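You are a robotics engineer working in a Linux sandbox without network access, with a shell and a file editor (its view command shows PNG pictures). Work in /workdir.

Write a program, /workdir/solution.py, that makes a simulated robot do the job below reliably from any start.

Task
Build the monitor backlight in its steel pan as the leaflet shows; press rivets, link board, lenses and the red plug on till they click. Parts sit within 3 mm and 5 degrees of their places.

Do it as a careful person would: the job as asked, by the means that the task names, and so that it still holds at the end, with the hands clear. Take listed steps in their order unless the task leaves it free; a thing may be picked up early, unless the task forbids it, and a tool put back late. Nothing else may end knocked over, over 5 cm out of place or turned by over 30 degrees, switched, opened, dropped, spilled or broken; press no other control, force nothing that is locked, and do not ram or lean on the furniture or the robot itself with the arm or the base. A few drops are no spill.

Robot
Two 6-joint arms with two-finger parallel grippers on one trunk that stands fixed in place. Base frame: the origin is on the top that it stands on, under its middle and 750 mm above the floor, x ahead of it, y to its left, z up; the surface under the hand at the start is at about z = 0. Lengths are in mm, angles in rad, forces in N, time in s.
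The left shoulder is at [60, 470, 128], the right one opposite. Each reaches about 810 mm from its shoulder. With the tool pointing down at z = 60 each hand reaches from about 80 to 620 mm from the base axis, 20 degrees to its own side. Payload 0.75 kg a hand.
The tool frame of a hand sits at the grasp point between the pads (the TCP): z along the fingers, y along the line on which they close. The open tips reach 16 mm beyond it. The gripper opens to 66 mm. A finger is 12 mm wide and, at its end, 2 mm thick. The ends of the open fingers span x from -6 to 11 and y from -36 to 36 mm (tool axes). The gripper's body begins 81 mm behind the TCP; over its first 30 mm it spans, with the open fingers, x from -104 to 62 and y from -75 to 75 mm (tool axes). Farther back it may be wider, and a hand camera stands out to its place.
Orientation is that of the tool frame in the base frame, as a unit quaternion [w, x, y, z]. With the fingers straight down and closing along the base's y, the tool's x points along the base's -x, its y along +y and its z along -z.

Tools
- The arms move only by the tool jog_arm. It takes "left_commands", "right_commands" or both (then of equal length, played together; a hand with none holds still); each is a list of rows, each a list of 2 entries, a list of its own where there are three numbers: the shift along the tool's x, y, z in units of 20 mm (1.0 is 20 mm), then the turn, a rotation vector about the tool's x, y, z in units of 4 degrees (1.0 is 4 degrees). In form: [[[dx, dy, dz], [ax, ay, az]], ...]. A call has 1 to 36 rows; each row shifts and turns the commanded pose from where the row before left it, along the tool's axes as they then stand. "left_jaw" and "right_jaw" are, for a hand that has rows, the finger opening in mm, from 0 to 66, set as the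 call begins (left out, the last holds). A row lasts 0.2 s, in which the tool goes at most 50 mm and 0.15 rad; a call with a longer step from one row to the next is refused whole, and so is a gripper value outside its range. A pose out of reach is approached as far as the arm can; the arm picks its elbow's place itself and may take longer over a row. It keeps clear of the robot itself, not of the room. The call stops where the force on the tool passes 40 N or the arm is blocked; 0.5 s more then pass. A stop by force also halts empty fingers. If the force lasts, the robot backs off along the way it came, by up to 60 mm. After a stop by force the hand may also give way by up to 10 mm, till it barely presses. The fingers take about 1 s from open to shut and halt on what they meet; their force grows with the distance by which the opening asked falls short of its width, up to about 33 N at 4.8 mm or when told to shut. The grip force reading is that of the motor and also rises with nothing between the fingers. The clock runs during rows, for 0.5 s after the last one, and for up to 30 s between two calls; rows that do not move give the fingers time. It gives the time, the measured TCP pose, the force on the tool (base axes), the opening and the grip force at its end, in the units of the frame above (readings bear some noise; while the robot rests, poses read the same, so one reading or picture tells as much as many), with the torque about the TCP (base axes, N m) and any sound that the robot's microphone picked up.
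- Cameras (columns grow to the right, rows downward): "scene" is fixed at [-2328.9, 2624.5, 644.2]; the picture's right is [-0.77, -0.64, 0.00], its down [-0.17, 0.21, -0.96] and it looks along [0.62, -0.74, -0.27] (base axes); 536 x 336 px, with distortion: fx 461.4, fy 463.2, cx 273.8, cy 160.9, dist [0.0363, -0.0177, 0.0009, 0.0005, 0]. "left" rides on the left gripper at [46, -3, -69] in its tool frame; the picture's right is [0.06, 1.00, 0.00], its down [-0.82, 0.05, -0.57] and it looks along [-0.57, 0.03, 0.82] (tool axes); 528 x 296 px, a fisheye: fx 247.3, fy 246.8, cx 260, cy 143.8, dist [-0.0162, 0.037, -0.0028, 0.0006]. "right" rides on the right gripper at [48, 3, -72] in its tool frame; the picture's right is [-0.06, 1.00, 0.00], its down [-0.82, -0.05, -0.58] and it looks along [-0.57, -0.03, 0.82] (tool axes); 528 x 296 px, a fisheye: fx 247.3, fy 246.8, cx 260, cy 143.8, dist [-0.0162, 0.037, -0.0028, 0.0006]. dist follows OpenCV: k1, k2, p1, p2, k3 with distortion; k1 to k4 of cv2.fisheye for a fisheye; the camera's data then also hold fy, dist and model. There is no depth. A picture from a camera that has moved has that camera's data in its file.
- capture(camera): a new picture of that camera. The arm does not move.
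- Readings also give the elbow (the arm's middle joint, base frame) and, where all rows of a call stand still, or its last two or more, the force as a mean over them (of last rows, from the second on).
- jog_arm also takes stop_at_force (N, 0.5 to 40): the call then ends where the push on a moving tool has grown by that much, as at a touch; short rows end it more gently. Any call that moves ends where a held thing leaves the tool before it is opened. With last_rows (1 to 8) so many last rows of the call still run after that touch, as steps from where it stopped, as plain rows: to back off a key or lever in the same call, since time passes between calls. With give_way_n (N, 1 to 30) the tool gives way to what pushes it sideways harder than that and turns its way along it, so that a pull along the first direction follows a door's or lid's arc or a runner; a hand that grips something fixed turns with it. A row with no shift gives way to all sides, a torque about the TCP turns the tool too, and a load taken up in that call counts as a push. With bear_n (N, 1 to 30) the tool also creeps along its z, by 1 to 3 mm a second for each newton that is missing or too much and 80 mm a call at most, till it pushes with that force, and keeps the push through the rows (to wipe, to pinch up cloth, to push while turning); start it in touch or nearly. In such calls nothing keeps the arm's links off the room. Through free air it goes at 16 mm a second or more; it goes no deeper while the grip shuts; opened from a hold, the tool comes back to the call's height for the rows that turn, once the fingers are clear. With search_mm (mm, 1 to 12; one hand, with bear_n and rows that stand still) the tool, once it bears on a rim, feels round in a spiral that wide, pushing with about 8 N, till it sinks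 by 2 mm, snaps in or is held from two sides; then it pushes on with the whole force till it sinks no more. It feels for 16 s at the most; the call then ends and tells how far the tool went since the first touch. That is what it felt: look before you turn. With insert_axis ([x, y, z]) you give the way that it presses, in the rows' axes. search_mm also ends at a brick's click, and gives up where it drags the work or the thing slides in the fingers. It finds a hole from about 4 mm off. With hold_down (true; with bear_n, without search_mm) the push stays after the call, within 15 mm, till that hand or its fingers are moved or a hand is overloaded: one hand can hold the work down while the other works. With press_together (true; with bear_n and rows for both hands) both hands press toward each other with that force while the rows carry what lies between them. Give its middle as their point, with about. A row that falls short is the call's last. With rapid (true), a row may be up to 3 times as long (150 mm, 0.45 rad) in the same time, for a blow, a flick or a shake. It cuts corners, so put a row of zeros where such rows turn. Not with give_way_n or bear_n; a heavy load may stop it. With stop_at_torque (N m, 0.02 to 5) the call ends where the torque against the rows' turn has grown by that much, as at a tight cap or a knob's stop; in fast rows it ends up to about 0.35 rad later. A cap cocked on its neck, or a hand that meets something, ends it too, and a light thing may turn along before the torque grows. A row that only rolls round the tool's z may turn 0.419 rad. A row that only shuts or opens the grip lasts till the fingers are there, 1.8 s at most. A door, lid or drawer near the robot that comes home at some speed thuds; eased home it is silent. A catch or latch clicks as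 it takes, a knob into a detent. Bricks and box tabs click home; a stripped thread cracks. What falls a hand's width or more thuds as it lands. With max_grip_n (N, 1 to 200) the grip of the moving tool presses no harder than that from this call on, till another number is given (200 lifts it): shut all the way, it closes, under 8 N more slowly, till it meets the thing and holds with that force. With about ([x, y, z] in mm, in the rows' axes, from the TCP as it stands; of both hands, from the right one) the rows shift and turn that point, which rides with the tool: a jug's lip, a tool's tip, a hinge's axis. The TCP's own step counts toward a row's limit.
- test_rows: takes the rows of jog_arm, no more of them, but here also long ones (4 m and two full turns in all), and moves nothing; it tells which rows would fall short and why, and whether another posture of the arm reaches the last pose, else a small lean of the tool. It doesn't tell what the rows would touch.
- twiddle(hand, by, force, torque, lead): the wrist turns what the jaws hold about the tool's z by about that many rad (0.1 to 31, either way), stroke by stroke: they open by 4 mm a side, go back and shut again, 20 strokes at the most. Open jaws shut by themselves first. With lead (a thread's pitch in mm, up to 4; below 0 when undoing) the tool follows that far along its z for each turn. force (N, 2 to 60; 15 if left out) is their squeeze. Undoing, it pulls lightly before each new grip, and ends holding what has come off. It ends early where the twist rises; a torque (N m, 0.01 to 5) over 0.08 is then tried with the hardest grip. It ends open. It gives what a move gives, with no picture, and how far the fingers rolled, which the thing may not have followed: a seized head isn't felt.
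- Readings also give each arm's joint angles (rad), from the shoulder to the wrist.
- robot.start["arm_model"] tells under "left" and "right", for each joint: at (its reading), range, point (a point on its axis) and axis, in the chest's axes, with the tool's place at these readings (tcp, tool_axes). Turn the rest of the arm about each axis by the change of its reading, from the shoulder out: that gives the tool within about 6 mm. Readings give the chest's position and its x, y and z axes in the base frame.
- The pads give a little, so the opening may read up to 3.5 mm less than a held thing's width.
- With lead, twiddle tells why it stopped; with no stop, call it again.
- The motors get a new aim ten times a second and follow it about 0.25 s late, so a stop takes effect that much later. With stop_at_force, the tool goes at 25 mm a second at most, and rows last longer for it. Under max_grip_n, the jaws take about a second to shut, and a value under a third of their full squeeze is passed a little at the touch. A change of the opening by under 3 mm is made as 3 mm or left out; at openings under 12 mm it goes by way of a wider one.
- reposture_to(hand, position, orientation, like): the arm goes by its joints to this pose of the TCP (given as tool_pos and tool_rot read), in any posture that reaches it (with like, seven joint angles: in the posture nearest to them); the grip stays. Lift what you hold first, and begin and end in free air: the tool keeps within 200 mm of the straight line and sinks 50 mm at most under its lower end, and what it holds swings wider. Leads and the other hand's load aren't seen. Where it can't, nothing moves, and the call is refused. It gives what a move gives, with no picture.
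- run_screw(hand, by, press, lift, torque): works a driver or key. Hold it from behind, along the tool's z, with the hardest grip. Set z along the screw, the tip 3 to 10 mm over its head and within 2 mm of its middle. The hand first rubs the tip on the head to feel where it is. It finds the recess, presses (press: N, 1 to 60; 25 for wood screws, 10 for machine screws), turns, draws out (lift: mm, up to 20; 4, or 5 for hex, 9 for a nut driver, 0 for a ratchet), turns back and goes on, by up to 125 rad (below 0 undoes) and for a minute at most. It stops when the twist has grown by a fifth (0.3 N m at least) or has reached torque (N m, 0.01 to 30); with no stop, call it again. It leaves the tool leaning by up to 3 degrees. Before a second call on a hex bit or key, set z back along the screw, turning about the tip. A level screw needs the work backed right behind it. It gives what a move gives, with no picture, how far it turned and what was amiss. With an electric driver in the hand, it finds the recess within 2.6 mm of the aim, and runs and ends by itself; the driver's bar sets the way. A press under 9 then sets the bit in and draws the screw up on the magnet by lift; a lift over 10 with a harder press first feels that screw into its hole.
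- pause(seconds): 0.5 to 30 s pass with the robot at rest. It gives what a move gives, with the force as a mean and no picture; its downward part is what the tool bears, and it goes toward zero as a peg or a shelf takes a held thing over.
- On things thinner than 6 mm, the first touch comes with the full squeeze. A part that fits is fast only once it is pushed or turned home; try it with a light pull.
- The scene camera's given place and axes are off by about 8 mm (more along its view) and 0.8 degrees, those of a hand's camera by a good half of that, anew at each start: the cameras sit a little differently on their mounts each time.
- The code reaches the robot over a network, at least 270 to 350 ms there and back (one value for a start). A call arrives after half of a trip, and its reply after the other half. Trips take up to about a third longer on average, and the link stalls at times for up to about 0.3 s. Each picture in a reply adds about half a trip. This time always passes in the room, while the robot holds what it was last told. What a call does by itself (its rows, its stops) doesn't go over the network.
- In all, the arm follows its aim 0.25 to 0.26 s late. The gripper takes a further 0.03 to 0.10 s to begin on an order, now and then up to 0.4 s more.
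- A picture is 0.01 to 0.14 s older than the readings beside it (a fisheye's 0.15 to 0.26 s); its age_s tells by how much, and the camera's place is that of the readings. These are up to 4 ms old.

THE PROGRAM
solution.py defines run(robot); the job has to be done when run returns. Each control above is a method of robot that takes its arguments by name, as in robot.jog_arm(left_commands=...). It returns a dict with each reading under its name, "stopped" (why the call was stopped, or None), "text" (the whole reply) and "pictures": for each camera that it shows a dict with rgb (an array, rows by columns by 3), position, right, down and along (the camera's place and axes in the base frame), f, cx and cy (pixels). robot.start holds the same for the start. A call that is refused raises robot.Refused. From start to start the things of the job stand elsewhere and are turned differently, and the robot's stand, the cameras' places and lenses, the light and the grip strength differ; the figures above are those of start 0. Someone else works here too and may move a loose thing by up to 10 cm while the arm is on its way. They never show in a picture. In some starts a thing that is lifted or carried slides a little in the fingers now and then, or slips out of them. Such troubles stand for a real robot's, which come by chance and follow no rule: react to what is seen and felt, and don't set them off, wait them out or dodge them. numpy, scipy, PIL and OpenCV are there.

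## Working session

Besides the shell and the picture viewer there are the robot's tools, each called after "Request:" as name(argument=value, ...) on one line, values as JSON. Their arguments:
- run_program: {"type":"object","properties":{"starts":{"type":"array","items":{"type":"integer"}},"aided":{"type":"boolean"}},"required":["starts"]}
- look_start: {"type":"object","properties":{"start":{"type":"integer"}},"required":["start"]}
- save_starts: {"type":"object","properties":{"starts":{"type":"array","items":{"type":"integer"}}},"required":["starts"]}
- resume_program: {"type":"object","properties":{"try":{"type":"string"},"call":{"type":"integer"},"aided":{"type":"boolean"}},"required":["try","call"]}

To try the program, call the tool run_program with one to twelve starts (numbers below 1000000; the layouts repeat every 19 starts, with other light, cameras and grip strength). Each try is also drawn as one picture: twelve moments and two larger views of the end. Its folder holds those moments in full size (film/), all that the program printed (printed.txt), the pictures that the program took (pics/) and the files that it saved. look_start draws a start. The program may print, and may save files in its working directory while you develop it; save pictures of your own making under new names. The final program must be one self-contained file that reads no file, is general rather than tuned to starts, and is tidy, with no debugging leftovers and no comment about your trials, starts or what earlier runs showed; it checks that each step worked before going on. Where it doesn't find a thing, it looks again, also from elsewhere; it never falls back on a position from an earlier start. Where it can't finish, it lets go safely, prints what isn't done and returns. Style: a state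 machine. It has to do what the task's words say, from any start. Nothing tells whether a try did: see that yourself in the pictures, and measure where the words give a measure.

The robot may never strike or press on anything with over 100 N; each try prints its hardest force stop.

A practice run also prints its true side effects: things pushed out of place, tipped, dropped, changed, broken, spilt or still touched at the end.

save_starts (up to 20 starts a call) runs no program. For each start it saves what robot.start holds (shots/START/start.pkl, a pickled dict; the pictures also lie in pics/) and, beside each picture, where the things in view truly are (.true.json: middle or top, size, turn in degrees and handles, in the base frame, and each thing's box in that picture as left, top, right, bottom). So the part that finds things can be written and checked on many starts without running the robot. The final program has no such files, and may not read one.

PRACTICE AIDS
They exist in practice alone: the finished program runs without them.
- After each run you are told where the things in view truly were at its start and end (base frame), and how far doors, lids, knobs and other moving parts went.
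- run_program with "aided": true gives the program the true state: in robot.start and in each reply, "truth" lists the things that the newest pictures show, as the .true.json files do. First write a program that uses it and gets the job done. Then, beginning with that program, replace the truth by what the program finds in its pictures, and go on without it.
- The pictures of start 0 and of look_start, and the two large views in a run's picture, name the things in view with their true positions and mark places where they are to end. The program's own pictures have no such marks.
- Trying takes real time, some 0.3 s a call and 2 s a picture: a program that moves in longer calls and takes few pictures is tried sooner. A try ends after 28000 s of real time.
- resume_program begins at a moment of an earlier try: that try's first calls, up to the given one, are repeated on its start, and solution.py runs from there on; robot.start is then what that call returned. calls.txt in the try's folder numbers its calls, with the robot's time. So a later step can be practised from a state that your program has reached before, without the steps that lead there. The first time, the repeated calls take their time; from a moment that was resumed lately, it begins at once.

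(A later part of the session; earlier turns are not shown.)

```bash
cd /workdir; cat src/k_job.py
```

```text
from j_work import *
# ---------------------------------------------------------------- the job


class State(Enum):
    CALIBRATE = auto()      # find the kit, and each arm's errors
    SURVEY = auto()         # look over the table for parts that are not known
    CHOOSE = auto()         # take the next seat, and a part for it or one that is in the way
    INSPECT = auto()        # look closely at that part
    GRASP = auto()
    LAY = auto()            # put it down on the board, to take it anew or to have it out of the way
    ALIGN = auto()          # hold it over its seat and measure both
    FIT = auto()            # feel it into its seat
    PUSH = auto()           # push it home
    LINE_UP = auto()        # swing a bar, by the rivet that is in its hole, till that hole is over the pan's
    CHECK = auto()          # see that it has stayed there
    PRESS = auto()          # push it home with the fingertips
    AUDIT = auto()          # look over the whole build
    RECOVER = auto()        # after a move that was stopped or a part that slipped
    GIVE_UP = auto()
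    FINISH = auto()


# How often a state may come up on the way to one seat.
PATIENCE = {State.CALIBRATE: 3, State.SURVEY: 6, State.CHOOSE: 24, State.INSPECT: 24, State.ALIGN: 14,
            State.RECOVER: 10}
TAPS, ROUNDS, SWINGS, PRESSES, AUDITS = 8, 4, 4, 2, 3


class Job:
    def __init__(self, robot):
        self.cell = Cell(robot)
        self.seats = self.cell.seats
        self.seat = self.part = self.move = self.cord = None
        self.arm, self.pictures = self.cell.arms[0], []
        self.visits = dict.fromkeys(State, 0)
        self.rounds = self.swings = self.presses = self.audits = self.progress = 0

    def run(self, state=State.CALIBRATE):
        while state:
            self.visits[state] += 1
            if self.visits[state] > PATIENCE.get(state, np.inf):
                state = State.GIVE_UP
            try:
                state = getattr(self, state.name.lower())()
            except Interrupted as reason:
                print(f"{state.name.capitalize()} was interrupted: {reason}")
                state = {State.GIVE_UP: State.FINISH, State.FINISH: None}.get(state, State.RECOVER)
        undone = [seat.kind.name for seat in self.seats if not seat.part]
        print(f"Not done: {', '.join(undone)}." if undone else "The backlight is built.")

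    @property
    def clicked(self):
        return self.cell.link.clicked

    @property
    def height(self):
        """How high the held part is above its target."""
        return (self.arm.tip @ self.arm.hold - self.move.target)[2, 3]

    def shun(self):
        """Has the present part taken in another way next time."""
        if self.move and self.move.part is self.part:
            self.part.shunned.append((self.move.arm.side, self.move.pick))

    def calibrate(self):
        cell, self.pictures = self.cell, []
        for arm in cell.arms[::-1]:
            cell.park(arm)
        for arm in cell.arms:
            pictures = cell.calibrate(arm, 15 + 25 * (self.visits[State.CALIBRATE] - 1))
            cell.park(arm)
            if not pictures:
                return State.CALIBRATE
            self.pictures += pictures
        cell.floor = Ground([(KIT, np.eye(4))] + surroundings(cell.arms))
        return State.SURVEY

    def survey(self):
        cell, again = self.cell, self.visits[State.SURVEY] - 1
        spots = np.array(OVERVIEWS + WIDER_VIEWS * (again > 0)) + 35 * about(2, 2.4 * again)[:2, 0] * (again > 0)
        pictures, self.pictures = self.pictures + cell.overviews(spots, 25 * (again % 3) * (-1) ** again), []
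        if again > 2:
            cell.refuted = []
        cell.take_stock(pictures)
        return State.SURVEY if not again and any(cell.missing(kind) for kind in LOOKS) else State.CHOOSE

    def choose(self):
        cell, self.presses = self.cell, 0
        self.seat = next((seat for seat in self.seats if not seat.part), None)
        if not self.seat:
            return State.AUDIT
        loose = [part for part in cell.parts if not part.seated]
        parts = ([part for part in loose if part.in_pan and len(part.shunned) < 4]
                 or [part for part in loose if part.kind is self.seat.kind])
        if not parts:
            return State.SURVEY
        self.part = min(parts, key=self.effort) if len(parts) > 1 else parts[0]
        return State.INSPECT

    def effort(self, part):
        if part.kind is not self.seat.kind:
            return -1.0
        move = plan_move(self.cell.arms, part, self.seat.place, self.cell.ground(part), stops=False)
        return min(move.cost if move else np.inf, 2 * REGRASP) + 2.0 * len(part.shunned)

    def inspect(self):
        cell, part, expected = self.cell, self.part, self.part.middle
        pictures = cell.close_views(part, (0, 0, 40, -40)[self.visits[State.INSPECT] % 4])
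        if not cell.find_again(part, pictures):
            cell.doubt(part)
            cell.parts.remove(part)
            self.pictures = pictures
            return State.SURVEY
        if norm(part.middle - expected) > 15:
            return State.INSPECT
        if not self.seat.on.part:
            return State.CHOOSE
        if part.kind is not self.seat.kind:
            if not part.in_pan:
                return State.CHOOSE
        elif self.seat.holds(part.place):
            if part.home or part.kind is BAR:
                return self.accept()
            if self.presses < PRESSES:
                return State.PRESS
        self.cord = cord_near(part, pictures)
        return State.GRASP

    def grasp(self):
        cell, part, ground = self.cell, self.part, self.cell.ground(self.part)
        wanted = part.kind is self.seat.kind
        goal = self.seat.place if wanted else next(s for s in self.seats if s.kind is part.kind).drawn
        move = self.move = plan_move(cell.arms, part, goal, ground, self.cord, direct=wanted)
        if not move:
            part.shunned.append((None, np.eye(4)))
            return State.CHOOSE
        arm = self.arm = move.arm
        note("plan", arm.side, move.final, move.cost, [round(np.arctan2(t[2, 0], -t[2, 2]) / DEG) for t in (move.pick, move.target @ move.grasp)], move.opening, move.target[:3, 3])
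        cell.travel(arm, shifted(move.pick, 32 * EZ), jaw=move.opening + 10)
        arm.lower(shifted(move.pick, 23 * EZ))
        merit, place = confirm(part.kind, part.place, [cell.look(arm)], cell.things(part), (1.5, 1.5, 0.2, 0.01, 0.01, 0.05))
        if merit < GLIMPSED:
            self.shun()
            return State.INSPECT
        part.place, move.pick = place, place @ inv(part.place) @ move.pick
        for leeway in (1.8, 1.8, 4.5):
            arm.lower(shifted(move.pick, -0.2 * EZ), 13, jaw=move.opening)
            note("at", arm.tip[:3, 3] - move.pick[:3, 3])
            if norm((arm.tip - move.pick)[:3, 3]) < leeway:
                arm.jaws(0)
                break
        note("grip", arm.opening, move.width)
        if abs(arm.opening - (move.width - 1.2)) > 1.5:
            self.shun()
            if arm.opening < 3:
                cell.doubt(part)
            arm.jaws(move.opening)
            arm.rise(30)
            return State.INSPECT
        off = log6(inv(arm.tip) @ move.pick)
        arm.load, arm.gripped, arm.hold = part, arm.opening, exp6(off * [1, 0, 1, 0, 1, 0]) @ inv(move.grasp)
        self.rounds, self.presses, cell.link.clicked, part.home = 0, 0, False, False
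        return State.ALIGN if move.final else State.LAY

    def lay(self):
        arm = self.arm
        tip = self.move.target @ inv(arm.hold)
        self.cell.travel(arm, shifted(tip, 20 * EZ))
        arm.lower(shifted(tip, 11 * EZ))
        arm.lower(shifted(tip, -0.5 * EZ), 4)
        note("laid", arm.tip[:3, 3] - tip[:3, 3])
        self.part.laid.append(self.move.target)
        self.let_go()
        return State.INSPECT

    def put_back(self):
        """Makes the place where the part was taken its target again."""
        move, arm = self.move, self.arm
        place = move.pick @ arm.hold
        sunk = self.cell.ground().gap(apply(place, self.part.kind.points), 0)
        move.final, move.target, move.release = False, shifted(place, max(-sunk, 0) * EZ), move.opening
        self.shun()
        return State.LAY

    def let_go(self, force=0.0):
        """Opens the fingers, while they still bear down with this force, and rises."""
        arm = self.arm
        arm.load.place, arm.load = arm.tip @ arm.hold, None
        arm.bear(force)
        arm.jaws(self.move.release)
        arm.rise(28)

    def align(self):
        cell, arm, seat = self.cell, self.arm, self.seat
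        self.rounds, self.swings = self.rounds + 1, 0
        if self.rounds > ROUNDS:
            return self.put_back()
        tip = shifted(self.move.target @ inv(arm.hold), (seat.kind.entry + (6, 9)[self.rounds % 2 == 0]) * EZ)
        cell.travel(arm, shifted(tip, 9 * EZ))
        arm.lower(tip)
        picture = cell.look(arm)
        held, borne = cell.see_load(arm, picture), cell.see_seat(picture, seat)
        if seat.kind is RIVET and (not borne and self.rounds > 1 or abs(seat.astray) > 4):
            seat.on.part.seated, seat.on.part = False, None
            return self.put_back()
        if not (held and borne):
            return State.ALIGN
        for tilt in (0, 3, -3, 6, -6):
            self.move.target = seat.like(self.part.place) @ pose(rotation=rot(arm.hold[1, :3] * tilt * DEG))
            if has_room(arm, cell.ground(), shifted(self.move.target @ inv(arm.hold), 0.8 * seat.kind.engaged * EZ)):
                note("tilt", tilt)
                return State.FIT
        return self.put_back()

    def fit(self):
        arm, kind = self.arm, self.seat.kind
        tip, caught, self.seat.tried = self.move.target @ inv(arm.hold), kind.caught, True
        search, low = Search(kind, tip, 0.7 + 0.3 * self.rounds), kind.engaged - 1.5
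        for _ in range(TAPS):
            aim = search.best()
            over = arm.lower(shifted(tip, (*aim, low)), max(kind.entry + 3, caught + 4.5) - low)
            landed = arm.tip
            note("tap", aim, (over - tip)[:3, 3], (landed - tip)[:3, 3])
            for force, within in zip(kind.forces, (np.inf, 0.9 * (kind is PLUG))):
                if caught < self.height < caught + within and not self.clicked:
                    arm.bear(force)
                    note("trial", (arm.tip - tip)[:3, 3], self.clicked)
            if self.height < caught or self.clicked:
                return State.PUSH
            search.missed([(place - tip)[:2, 3] for place in (over, landed)])
            caught = max(caught, self.height - 1.8)
        return State.ALIGN

    def push(self):
        arm, kind = self.arm, self.seat.kind
        for force in kind.forces:
            if not self.clicked and self.height > (1 if kind is BAR else -1.5):
                arm.bear(force)
                note("push", force, (arm.tip @ arm.hold - self.move.target)[:3, 3], self.clicked)
        if self.clicked or self.height < kind.firm:
            self.let_go(2 if kind is BAR else 5)
            return State.CHECK
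        if kind is RIVET and self.height < kind.caught and self.swings < SWINGS:
            return State.LINE_UP
        return State.ALIGN

    def line_up(self):
        cell, arm, seat = self.cell, self.arm, self.seat
        self.swings += 1
        arm.bear(0)
        cell.see_seat(cell.look(arm), seat)
        shift = -np.clip(seat.astray, -1.5, 1.5) if abs(seat.astray) > 0.35 else 0.6 * (-1) ** self.swings
        before = arm.tip
        arm.slide((shift, 0, 0.4))
        seat.on.part.place = swung(seat.on.part.place, (arm.tip - before)[0, 3])
        return State.PUSH

    def check(self):
        cell, part = self.cell, self.part
        part.place, part.home = self.seat.like(part.place), self.clicked
        if part.home:
            return self.accept()
        if part.kind is BAR or self.presses:
            return State.INSPECT
        merit, place = confirm(part.kind, part.place, [cell.look(self.arm)], cell.things(part),
                               (0.7, 0.7, 0.7, 0.01, 0.01, 0.01))
        if merit < FOUND + 0.2 or not self.seat.holds(place):
            return State.INSPECT
        part.place = place
        return State.PRESS

    def accept(self):
        """The part is home in its seat. A bar can swing there till its rivet is in."""
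        part, seat = self.part, self.seat
        if part.kind is RIVET:
            seat.on.part.place = seat.on.place
        if part.kind is BAR:
            part.place = swung(seat.place, apply(inv(seat.place) @ part.place, (0, BOSS_Y, 0))[0])
        else:
            part.place = seat.like(part.place)
        part.seated, seat.part, self.cell.link.clicked = True, part, False
        taken = sum(bool(each.part) for each in self.seats)
        if taken > self.progress:
            self.progress, self.visits = taken, dict.fromkeys(State, 0)
        return State.CHOOSE

    def press(self):
        cell, part, kind = self.cell, self.part, self.part.kind
        self.presses += 1
        top = np.r_[part.place[:2, 3], self.seat.place[2, 3] + kind.points[:, 2].max()]
        headings, leans = (v.ravel() for v in np.meshgrid(np.arange(24) * np.pi / 12, np.array([0, -15, -30]) * DEG))
        rotations = pointing(headings, leans)
        tips = pose(top - 4.95 * rotations[..., 0] * (leans < 0)[:, None], rotations)
        costs = np.array([rate_hand(arm, cell.ground(), tips) + 2 * (leans < 0) for arm in cell.arms])
        side, best = np.unravel_index(costs.argmin(), costs.shape)
        if not np.isfinite(costs[side, best]):
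            return State.INSPECT
        arm, tip = cell.arms[side], tips[best]
        self.arm = arm
        cell.travel(arm, shifted(tip, 22 * EZ), jaw=7)
        arm.lower(shifted(tip, 13 * EZ))
        arm.lower(shifted(tip, (kind.engaged - 1.5) * EZ), 5)
        note("poke", arm.tip[:3, 3] - tip[:3, 3])
        stands_out = arm.tip[2, 3] - tip[2, 3] > max(kind.firm, kind.engaged) + 2
        for force in () if stands_out else (23, 32):
            if not self.clicked and arm.tip[2, 3] > tip[2, 3] - 2.5:
                arm.bear(force)
                note("poke", force, arm.tip[:3, 3] - tip[:3, 3], self.clicked)
        arm.bear(0)
        arm.rise(14)
        arm.rise(16, jaw=40)
        return State.INSPECT if stands_out else State.CHECK

    def audit(self):
        cell, self.audits = self.cell, self.audits + 1
        pictures = cell.overviews(((0, -60), (0, 55)))
        for seat in self.seats if self.audits <= AUDITS else ():
            part = seat.part
            if any(other.on is seat for other in self.seats):
                continue
            if not best_views(pictures, part.middle, 1):
                pictures += cell.close_views(part)
            merit, place = confirm(part.kind, part.place, best_views(pictures, part.middle, 2), cell.things(part),
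                                   (1, 1, 0.7, 0.01, 0.01, 0.01))
            note("audit", part.kind.name, merit)
            if merit < GLIMPSED or not seat.holds(place):
                self.seat, self.part, seat.part, part.seated = seat, part, None, False
                return State.INSPECT
        return State.FINISH

    def recover(self):
        cell, arm, part = self.cell, self.arm, self.part
        if cell.floor is None:
            return State.CALIBRATE
        cell.link.call("pause", seconds=0.6)
        if arm.load and self.clicked:
            self.let_go(5)
        elif arm.slipped:
            part.place, arm.load = dropped(part.kind, arm.tip @ arm.hold, cell.ground()), None
        for each in cell.arms:
            if each.tip[2, 3] < TRAVEL - 5:
                if not each.load:
                    each.jaws(each.opening + 5)
                each.rise(TRAVEL - each.tip[2, 3])
        if arm.load:
            return State.ALIGN if self.move.final else State.LAY
        if part not in cell.parts or part.seated:
            return State.CHOOSE
        if self.clicked and part.kind is self.seat.kind:
            return State.CHECK
        self.shun()
        return State.INSPECT

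    def give_up(self):
        if self.arm.load:
            self.put_back()
            self.lay()
        return State.FINISH

    def finish(self):
        for arm in self.cell.arms:
            self.cell.park(arm)


def run(robot):
    Job(robot).run()
```

```bash
cd /workdir; cat src/g_parts.py src/h_plan.py
```

```text
from f_cell import *
# ---------------------------------------------------------------- the parts and how they can be held

STEEPEST, FLATTEST = 57 * DEG, -68 * DEG        # how far the hand can lean before it meets the table


def finger_points(depths=(0, 2, 4.5, 7.5, 11, 15, 20, 26, 33, 40)):
    """Points on both shut fingers, and the way in which each moves as they open."""
    one = np.array([(x, y, -d) for d in depths for y in (0.1 * d, 1.6 + 0.445 * d)
                    for x in np.linspace(-4.95 - 0.356 * d, 4.95 + 0.196 * d, 4)])
    points = np.r_[one, one * [1, -1, 1]]
    return points, np.repeat([0.5 * EY, -0.5 * EY], len(one), 0)


def body_points():
    """Points on the rest of the hand and the wrist, from between the fingers' ends."""
    rows = [(26, -60, 55), (-35, -66, 55), (20, -88, 78), (-40, -88, 78), (50, -83, 11), (61, -95, 11),
            (-107, -112, 35), (-118, -130, 35), (-80, -155, 35), (20, -115, 78), (-40, -115, 78)]
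    rows += [(x, z, 50) for x in (-45, 45) for z in (-170, -240)]
    return np.array([(x, y, z) for x, z, half in rows for y in np.linspace(-half, half, 2 + half // 13)], float)


(FINGER_POINTS, FINGER_WAYS), BODY_POINTS = finger_points(), body_points()
BODY = [Solid(BODY_POINTS, "finger", False)]


class Kind:
    """A kind of part.

    turns: the turns about its z that leave it looking the same (0 for any);
    rests: the turns about its x at which it lies still on a table;
    capture: by how much it may miss its seat and still slide in.
    Heights above its seat: at entry it is just clear of it; below caught it has found the way in;
    at engaged it stays till it is pushed; below firm it can be let go and pressed from above.
    forces: those with which it is pushed home, one after the other.
    """

    def __init__(self, name, solids, count, turns, rests, capture=0.0, heights=(0, 0, 0, 0), forces=()):
        self.name, self.solids, self.count, self.turns, self.capture = name, solids, count, turns, capture
        (self.entry, self.caught, self.engaged, self.firm), self.forces = heights, forces
        self.points = np.vstack([np.linspace(a, b, 2 + int(norm(b - a) / 3))
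                                 for s in solids for a, b in s.points[s.edges[s.sharp, :2]]] + [s.points for s in solids])
        self.points = self.points[np.unique(self.points.round(1), axis=0, return_index=True)[1]]
        self.middle = (self.points.min(0) + self.points.max(0)) / 2
        self.core, self.reach = solids[0].centre, np.linalg.norm(self.points - self.middle, axis=1).max()
        self.rests = [self.lying(about(0, angle * DEG)) for angle in rests]
        self.grasps, self.widths, self.costs = np.zeros((0, 4, 4)), np.zeros(0), np.zeros(0)

    def lying(self, rotation):
        """Its pose with this rotation, its middle over the origin and its lowest point at height 0."""
        middle = rotation @ self.middle
        return pose((-middle[0], -middle[1], -(self.points @ rotation[2]).min()), rotation)

    def allow(self, frame, width, face, leans, cost=0.0, deepest=4.0, avoid=(), floors=None):
        """Adds grasps that close along the frame's y, on two faces of this size that lie width apart.

        Each goes as deep as the table and the part itself let it.
        """
        patch = apply(frame, [(x * face[0], 0, z * face[1]) for x in np.linspace(-0.5, 0.5, 13)
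                              for z in np.linspace(-0.5, 0.5, 15)])
        fingers_open = FINGER_POINTS + FINGER_WAYS * (width + 2.5)
        for lean in leans:
            rotation = frame[:3, :3] @ pointing(0, lean * DEG)
            under = [rest for rest in (self.rests if floors is None else floors) if rest[2, :3] @ rotation[:, 2] < -0.6]
            options = []
            for side in np.arange(-4, 4.1, 1.0):
                for depth in np.arange(deepest, -5, -0.5):
                    tip = pose(patch.mean(0) + rotation @ (side, 0, depth), rotation)
                    points = apply(tip, fingers_open)
                    if (all(apply(rest, points)[:, 2].min() > 1.2 for rest in under)
                            and all(solid.distance(points).min() > 0.9 for solid in self.solids + list(avoid))):
                        x, _, z = apply(inv(tip), patch).T
                        covered = np.mean((z < -0.7) & (x < 4.2 - 0.196 * z) & (x > -4.2 + 0.356 * z))
                        options.append((0.15 / (covered + 0.01) + 0.03 * abs(side), len(options), tip))
                        break
            if options and min(options)[0] < 1.6:
                self.grasps = np.r_[self.grasps, [min(options)[2]]]
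                self.widths, self.costs = np.r_[self.widths, width], np.r_[self.costs, cost + min(options)[0]]

    def equals(self, place):
        """The poses that look the same as this one; of a round part that lies, those with a level y."""
        if self.turns:
            return place @ turned(2, np.arange(self.turns) * 2 * np.pi / self.turns)
        level = np.arctan2(place[2, 1], place[2, 0])
        return place @ turned(2, level + np.arange(24) * np.pi / 12)


PAN = Kind("pan", pan_shape(), 1, 1, ())
BAR = Kind("light bar", bar_shape(), 2, 1, (0,), 0.8, (6.3, 3.1, 0.0, 2.0), (11,))
RIVET = Kind("rivet", rivet_shape(), 2, 0, (90, 180), 0.7, (7.0, 5.0, 3.7, 2.0), (11, 17, 23))
LINK = Kind("link board", link_shape(), 1, 2, (0, 63.4, 105), 1.0, (5.6, 3.4, 1.1, 2.4), (16, 23))
LENS = Kind("lens", lens_shape(), 6, 0, (0, 90, 180), 1.6, (3.1, 2.8, 1.2, 2.4), (16, 23))
PLUG = Kind("plug", plug_shape(), 1, 1, (90, -90, 180), 0.9, (6.8, 5.3, 3.8, 1.6), (16, 23, 30))
CORD_ROOT = Solid([(x, 2.2 * np.cos(t), 6.35 + 2.2 * np.sin(t)) for x in (8.9, 16) for t in np.arange(8) * np.pi / 4],
                  "red")


def list_grasps():
    every, upper, steep = range(-180, 180, 10), range(-90, 91, 10), range(-40, 41, 10)
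    sideways, endways = about(2, np.pi / 2), about(0, np.pi / 2)
    for turn in (sideways, sideways.T):
        for y, cost in ((18.0, 0.0), (-37.0, 0.2)):
            BAR.allow(pose((0, y, 1.5), turn), 18.4, (8, 3), range(-20, 21, 10), cost, 2.8, floors=[])
            BAR.allow(pose((0, y, 1.5), turn), 18.4, (8, 3), [0], 1.5, 0.9, floors=[])
    for kind, width, middle, height in ((RIVET, 11.6, 4.5, 8.4), (LENS, 16.8, 3.65, 6.7)):
        kind.allow(pose(middle * EZ), width, (0, height), every,
                   floors=[np.eye(4)] + [rest @ turned(2, a) for rest in kind.rests for a in (np.pi / 2, -np.pi / 2)])
        for turn in (sideways @ endways, sideways @ endways.T):
            for side in (-3.5, 0, 3.5):
                kind.allow(pose(kind.middle + side * turn[:, 0], turn), np.ptp(kind.points[:, 2]), (3, 3), [0],
                           1.0 + 0.2 * abs(side), 3.0, floors=[])
    LINK.allow(pose(5.85 * EZ), 10.8, (18, 7.7), steep)
    LINK.allow(pose(5.85 * EZ, sideways), 18.2, (10.6, 7.7), upper, 0.3,
               floors=[rest @ turned(2, a) for rest in LINK.rests for a in (0, np.pi)])
    for turn in (np.eye(3), about(2, np.pi)):
        floors = [np.eye(4)] + PLUG.rests
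        PLUG.allow(pose(PLUG.core, turn), 11.0, (17.8, 12.7), steep, avoid=[CORD_ROOT], floors=floors[:1])
        PLUG.allow(pose(PLUG.core, turn @ sideways), 17.8, (11, 12.7), every, avoid=[CORD_ROOT], floors=floors)
    for turn in (endways, endways.T):
        PLUG.allow(pose(PLUG.middle, turn), 19.5, (12, 4), range(-180, 180, 20), 1.0, avoid=[CORD_ROOT])


list_grasps()


class Part:
    def __init__(self, kind, place, seated=False):
        self.kind, self.place, self.seated = kind, place, seated
        self.home = False           # it has clicked
        self.shunned = []           # (hand, pose of the fingers) of the grasps that went wrong
        self.laid = []              # the poses in which it has been laid down

    @property
    def middle(self):
        return apply(self.place, self.kind.middle)

    @property
    def thing(self):
        return self.kind.solids, self.place

    @property
    def in_pan(self):
        return bool(np.all(np.abs(apply(self.place, self.kind.points)[:, :2]) < (68, 115), 1).any())


class Seat:
    """Where a part belongs, on the part in another seat."""

    def __init__(self, kind, on, position, part=None):
        self.kind, self.on, self.position, self.part = kind, on, position, part
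        self.tried = False          # a part has been brought here

    @property
    def place(self):
        place = self.on.part.place @ pose(self.position)
        return place if place[0, 0] > 0 else place @ turned(2, np.pi)

    @property
    def drawn(self):
        """Its pose if all that bears it sat exactly as drawn."""
        return self.on.drawn @ pose(self.position) if self.on else self.part.place

    @property
    def astray(self):
        """How far along x it is from where it is drawn."""
        return (self.place - self.drawn)[0, 3]

    def like(self, place):
        """The seat's pose, turned about its z to be as near to this pose as the part's shape allows."""
        between = self.place[:3, :3].T @ place[:3, :3]
        turn = np.arctan2(between[1, 0] - between[0, 1], between[0, 0] + between[1, 1])
        return self.place @ turned(2, turn - wrap(turn, 2 * np.pi / self.kind.turns) if self.kind.turns else turn)

    def holds(self, place):
        """Whether a part with this pose is in the seat, pressed home or not."""
        off = inv(self.like(place)) @ place
        corners = apply(off, self.kind.points) - self.kind.points
        return bool(np.linalg.norm(corners[:, :2], axis=1).max() < 2.6 and corners[:, 2].min() > -2.6
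                    and corners[:, 2].max() < self.kind.firm + 0.7)


def swung(place, shift):
    """A bar's pose after it has swung on its pin till its rivet hole has shifted by so much."""
    pin = pose((0, PIN_Y, 0))
    return place @ pin @ turned(2, shift / (PIN_Y - BOSS_Y)) @ inv(pin)


def list_seats(pan):
    """The seats in the leaflet's order; of the lenses, those that are hardest to reach come first."""
    jig = Seat(PAN, None, (0, 0, 0), pan)
    bars = [Seat(BAR, jig, (x, 0, BAR_LEVEL)) for x in (RIB_X, -RIB_X)]
    link = Seat(LINK, jig, (0, BLADE_Y, 25))
    return (bars + [Seat(RIVET, bar, (0, BOSS_Y, 3)) for bar in bars] + [link]
            + [Seat(LENS, bar, (0, y, 3)) for y in LED_YS for bar in bars] + [Seat(PLUG, link, (0, 0, 9.8))])
from g_parts import *
# ---------------------------------------------------------------- planning grasps and ways

TRAVEL = 58.0           # the fingertips' height between places
WALL = -575.0           # how far to the right the upper arm may swing
REGRASP = 4.0           # the cost of putting a part down on the way
SPOTS = [(-120, y) for y in range(-250, 131, 50)] + [(x, y) for x in (-60, 0, 60, 110) for y in (-165, -210, -280)]
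PLUG_SPOTS = [(40, 148), (80, 148), (115, 145), (110, 110), (115, 70), (115, 40)]


class Ground:
    """The height of things as seen from above, in cells of a millimetre, also widened by some margins."""
    CORNER, SIZE = np.array([-420, -660]), np.array([800, 1320])

    def __init__(self, things=(), under=None):
        self.heights = np.zeros(self.SIZE, np.float32) if under is None else under.heights.copy()
        self.widened = {}
        for solids, place in things:
            for solid in solids:
                self.add(solid, place)

    def add(self, solid, place):
        corners = apply(place, solid.points)[:, :2] - self.CORNER
        low, high = (np.clip(v, 0, self.SIZE).astype(int) for v in (corners.min(0), corners.max(0) + 2))
        xs, ys = (np.arange(low[k], high[k]) + self.CORNER[k] for k in (0, 1))
        top, bottom = np.full((len(xs), len(ys)), np.inf), -np.inf
        for plane in solid.planes:
            normal = place[:3, :3] @ plane[:3]
            level = normal @ place[:3, 3] - plane[3] - normal[0] * xs[:, None] - normal[1] * ys
            if normal[2] > -1e-4:
                top = np.minimum(top, level / max(normal[2], 1e-4))
            else:
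                bottom = np.maximum(bottom, level / normal[2])
        patch = self.heights[low[0]:high[0], low[1]:high[1]]
        patch[:] = np.maximum(patch, np.where(top >= bottom, top, 0))

    def height(self, points, margin=0):
        if margin not in self.widened:
            disc = cv2.getStructuringElement(cv2.MORPH_ELLIPSE, (2 * abs(margin) + 1,) * 2)
            self.widened[margin] = (cv2.dilate if margin > 0 else cv2.erode)(self.heights, disc)
        cells = np.clip((points[..., :2] - self.CORNER + 0.5).astype(int), 0, self.SIZE - 1)
        return self.widened[margin][cells[..., 0], cells[..., 1]]

    def gap(self, points, margin):
        """How high the lowest of the points is above what lies within the margin of it."""
        return (points[..., 2] - self.height(points, margin)).min(-1)


def surroundings(arms):
    """Room that is not the hands': the leaflet and cartons behind the kit, the wall, and the robot's stand."""
    leaflet = Solid([(x, y, z) for x, z in ((168, 0), (380, 0), (380, 292)) for y in (-216, 236)], "white")
    things = [([leaflet, box((255, 380), (-660, 660), (0, 90), "any"), box((-420, 380), (-660, -620), (0, 900), "any"),
                box((-130, 150), (345, 660), (0, 85), "any")], np.eye(4))]
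    for arm in arms:
        x, y, _ = arm.shoulder
        things.append(([box((x - 105, x + 105), (y - 105, y + 105), (0, 50), "any"),
                        box((x - 70, x + 70), (y - 70, y + 70), (0, 175), "any"),
                        box((-100, 90), (-470, 470), (0, 30), "any"), box((-60, 45), (-70, 70), (0, 900), "any")],
                       arm.base))
    return things


def raised(tips, height=TRAVEL):
    return shifted(tips, np.maximum(height - tips[..., 2, 3], 12)[..., None] * EZ)


def strain(arm, tips):
    """How awkward these poses are for the arm; infinite where it cannot take them."""
    q = arm.joints_for(tips)
    corner = apply(arm.base, arm.shoulder + 300 * np.sin(q[..., 1, None]) * about(2, arm.sign * q[..., 0])[..., 0])
    cost = (3 * np.maximum(0.95 - q[..., 2], 0) + 3 * np.maximum(0.6 - q[..., 4], 0)
            + 3 * np.maximum(q[..., 4] - 1.95, 0) + 0.12 * q[..., 3] ** 2 + 0.04 * q[..., 5] ** 2
            + 0.03 * np.maximum(WALL + 20 - corner[..., 1], 0))
    return np.where(np.all((q > JOINT_LOW) & (q < JOINT_HIGH), -1) & (corner[..., 1] > WALL), cost, np.inf)


def rate_hand(arm, ground, tips, rolled=False):
    """The cost of coming straight down to each of these poses, leaving aside what the fingers meet."""
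    costs = np.full(tips.shape[:-2], np.inf)
    lean = np.arctan2(tips[..., 2, 0], -tips[..., 2, 2])
    able = (lean < STEEPEST) & (lean > FLATTEST) & (np.abs(tips[..., 2, 1]) < (0.6 if rolled else 0.3))
    some = tips[able]
    above = raised(some)
    cost = np.maximum(strain(arm, some), strain(arm, above)) + 0.7 * lean[able] ** 2 + 20 * some[:, 2, 1] ** 2
    cost[np.abs(arm.joints_for(some) - arm.joints_for(above)).max(-1, initial=0) > 0.6] = np.inf
    near = np.isfinite(cost)
    gap = ground.gap(spread_out(some[near], BODY_POINTS), 8)
    cost[near] += np.where(gap > 3, 0.06 * np.maximum(18 - gap, 0), np.inf)
    costs[able] = cost
    return costs


def finger_gap(ground, tips, openings, margin):
    return ground.gap(spread_out(tips, FINGER_POINTS + FINGER_WAYS * openings[..., None, None]), margin)


def has_room(arm, ground, tip):
    """Whether the hand, with its fingers as they are, can take this pose."""
    return bool(np.isfinite(strain(arm, tip[None])[0]) and ground.gap(apply(tip, BODY_POINTS), 3) > 0
                and finger_gap(ground, tip, np.array(arm.opening + 1), 0) > -1)


def crowding(gaps, picking):
    """The cost of fingers that have these gaps under them; to pick a part up they may, at need, be stopped short."""
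    return np.where(gaps > 0.3, 0, np.where(gaps > (-12 if picking else 0), REGRASP - 0.6 * gaps, np.inf))


class Options:
    """For each grasp of a part that lies in a given way: its cost to one arm, and the best pose of the fingers."""

    def __init__(self, arm, kind, place, ground, fingers_too=True, own=None, cord=None):
        tips = kind.equals(place)[:, None] @ kind.grasps
        costs = rate_hand(arm, ground, tips, rolled=kind is PLUG)
        openings = np.broadcast_to(kind.widths + 7, costs.shape).copy()
        able = np.isfinite(costs)
        if fingers_too and able.any():
            some, shut, cost = tips[able], openings[able] - 7, costs[able]
            cost += crowding(finger_gap(ground, some, shut, 1), own)
            tried = []
            for spare, price in ((13, 0.0), (9, 0.15), (6, 0.4)):
                tried.append(price + crowding(finger_gap(own or ground, some, shut + spare, 1), own)
                             + 0.6 * (finger_gap(ground, some, shut + spare, 3) < 0.3)
                             + sum(0.1 * np.clip(-finger_gap(cord, some, shut + gap, 2), 0, 12)
                                   for gap in (2, spare) if cord))
            costs[able], openings[able] = cost + np.min(tried, 0), shut + np.array([13, 9, 6])[np.argmin(tried, 0)]
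        best = costs.argmin(0), np.arange(len(kind.grasps))
        self.costs, self.tips, self.openings, self.place = costs[best], tips[best], openings[best], place


class Move:
    """One carry: which arm takes the part how, and where it leaves it."""

    def __init__(self, arm, part, grasp, start, end, final, cost):
        self.arm, self.part, self.final, self.cost = arm, part, final, cost
        self.grasp, self.width = part.kind.grasps[grasp], part.kind.widths[grasp]
        self.pick, self.opening, self.release = start.tips[grasp], start.openings[grasp], end.openings[grasp]
        self.target = end.tips[grasp] @ inv(self.grasp)


def spare_places(kind, ground):
    """Ways to lay a part down on free spots of the board; the plug's cord is to point away from the pan."""
    places = []
    for spot in PLUG_SPOTS if kind is PLUG else SPOTS:
        for rest in kind.rests:
            upright = not kind.turns and abs(rest[2, 2]) > 0.9
            for turn in [0] if upright else np.arange(12) * np.pi / 6:
                place = pose((*spot, BOARD_TOP), about(2, turn)) @ rest
                if (ground.height(apply(place, kind.points), 13).max() < BOARD_TOP + 0.5
                        and (kind is not PLUG or place[0, 0] > -0.1)):
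                    places.append(place)
    return places


def plan_move(arms, part, seat, ground, cord=None, direct=True, stops=True):
    """The first carry on the cheapest way to the seat, with stops on the board where one grasp will not do."""
    kind, own = part.kind, Ground([part.thing], ground)
    starts = [Options(arm, kind, part.place, ground, own=own, cord=cord) for arm in arms]
    ends = [Options(arm, kind, seat, ground) for arm in arms]
    first = np.array([start.costs for start in starts]) + kind.costs
    for side, tip in part.shunned:
        for row, arm, start in zip(first, arms, starts):
            row += (arm.side == side) * 2.0 * (np.abs(start.tips[:, :3, :3] - tip[:3, :3]).max((1, 2)) < 0.4)
    last = np.array([end.costs for end in ends])
    total = first + last + (0 if direct else np.inf)
    a, g = np.unravel_index(total.argmin(), total.shape)
    move = Move(arms[a], part, g, starts[a], ends[a], True, total[a, g])
    places = spare_places(kind, ground) if stops and move.cost > REGRASP + 1 else []
    if places:
        halts = [[Options(arm, kind, place, ground, False) for arm in arms] for place in places]
        costs = np.array([[option.costs for option in halt] for halt in halts])
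        onward = (costs + kind.costs + last).min((1, 2))
        for _ in range(2):
            arriving = (costs + onward[:, None, None] + REGRASP).min(0)
            onward = np.minimum(onward, (costs + kind.costs + arriving).min((1, 2)))
        far = np.array([0.002 * norm(place[:3, 3] - part.middle)
                        + 0.5 * (kind is PLUG) * norm(rotvec(inv(part.place) @ place))
                        + sum(1.2 * (norm(rotvec(inv(old) @ place)) < 0.7) + 0.4 * (norm((old - place)[:3, 3]) < 20)
                              for old in part.laid) for place in places])
        total = first + costs + (onward + far)[:, None, None] + REGRASP
        s, a, g = np.unravel_index(total.argmin(), total.shape)
        if total[s, a, g] < move.cost:
            move = Move(arms[a], part, g, starts[a], halts[s][a], False, total[s, a, g])
    return move if np.isfinite(move.cost) else None


class Search:
    """Where a seat is likeliest to be, given the taps that missed it.

    A held part may have pitched between the pads, so its foot is least sure across the line on which they close.
    """
    STEP = 0.2

    def __init__(self, kind, tip, width):
        xs = np.arange(-5, 5.01, self.STEP)
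        self.offsets, self.capture, self.odds = np.stack(np.meshgrid(xs, xs), -1), kind.capture, 0
        pitched = 0.085 * (kind.core[2] - kind.points[:, 2].min()) * unit(np.cross(tip[:3, 1], EZ))[:2]
        for share, scale in ((1, width), (0.06, 2 * width)):
            weight = np.linalg.inv(0.5 ** 2 * np.eye(2) + np.outer(pitched, pitched)) / scale ** 2
            self.odds += share * np.exp(-0.5 * np.sum(self.offsets @ weight * self.offsets, -1))

    def best(self):
        hits = cv2.GaussianBlur(self.odds, (0, 0), np.hypot(0.5 * self.capture, 0.4) / self.STEP)
        return self.offsets[np.unravel_index(hits.argmax(), hits.shape)]

    def missed(self, offsets):
        for offset in offsets:
            self.odds *= 1 - 0.7 / (1 + (np.linalg.norm(self.offsets - offset, axis=-1) / self.capture) ** 6)
```

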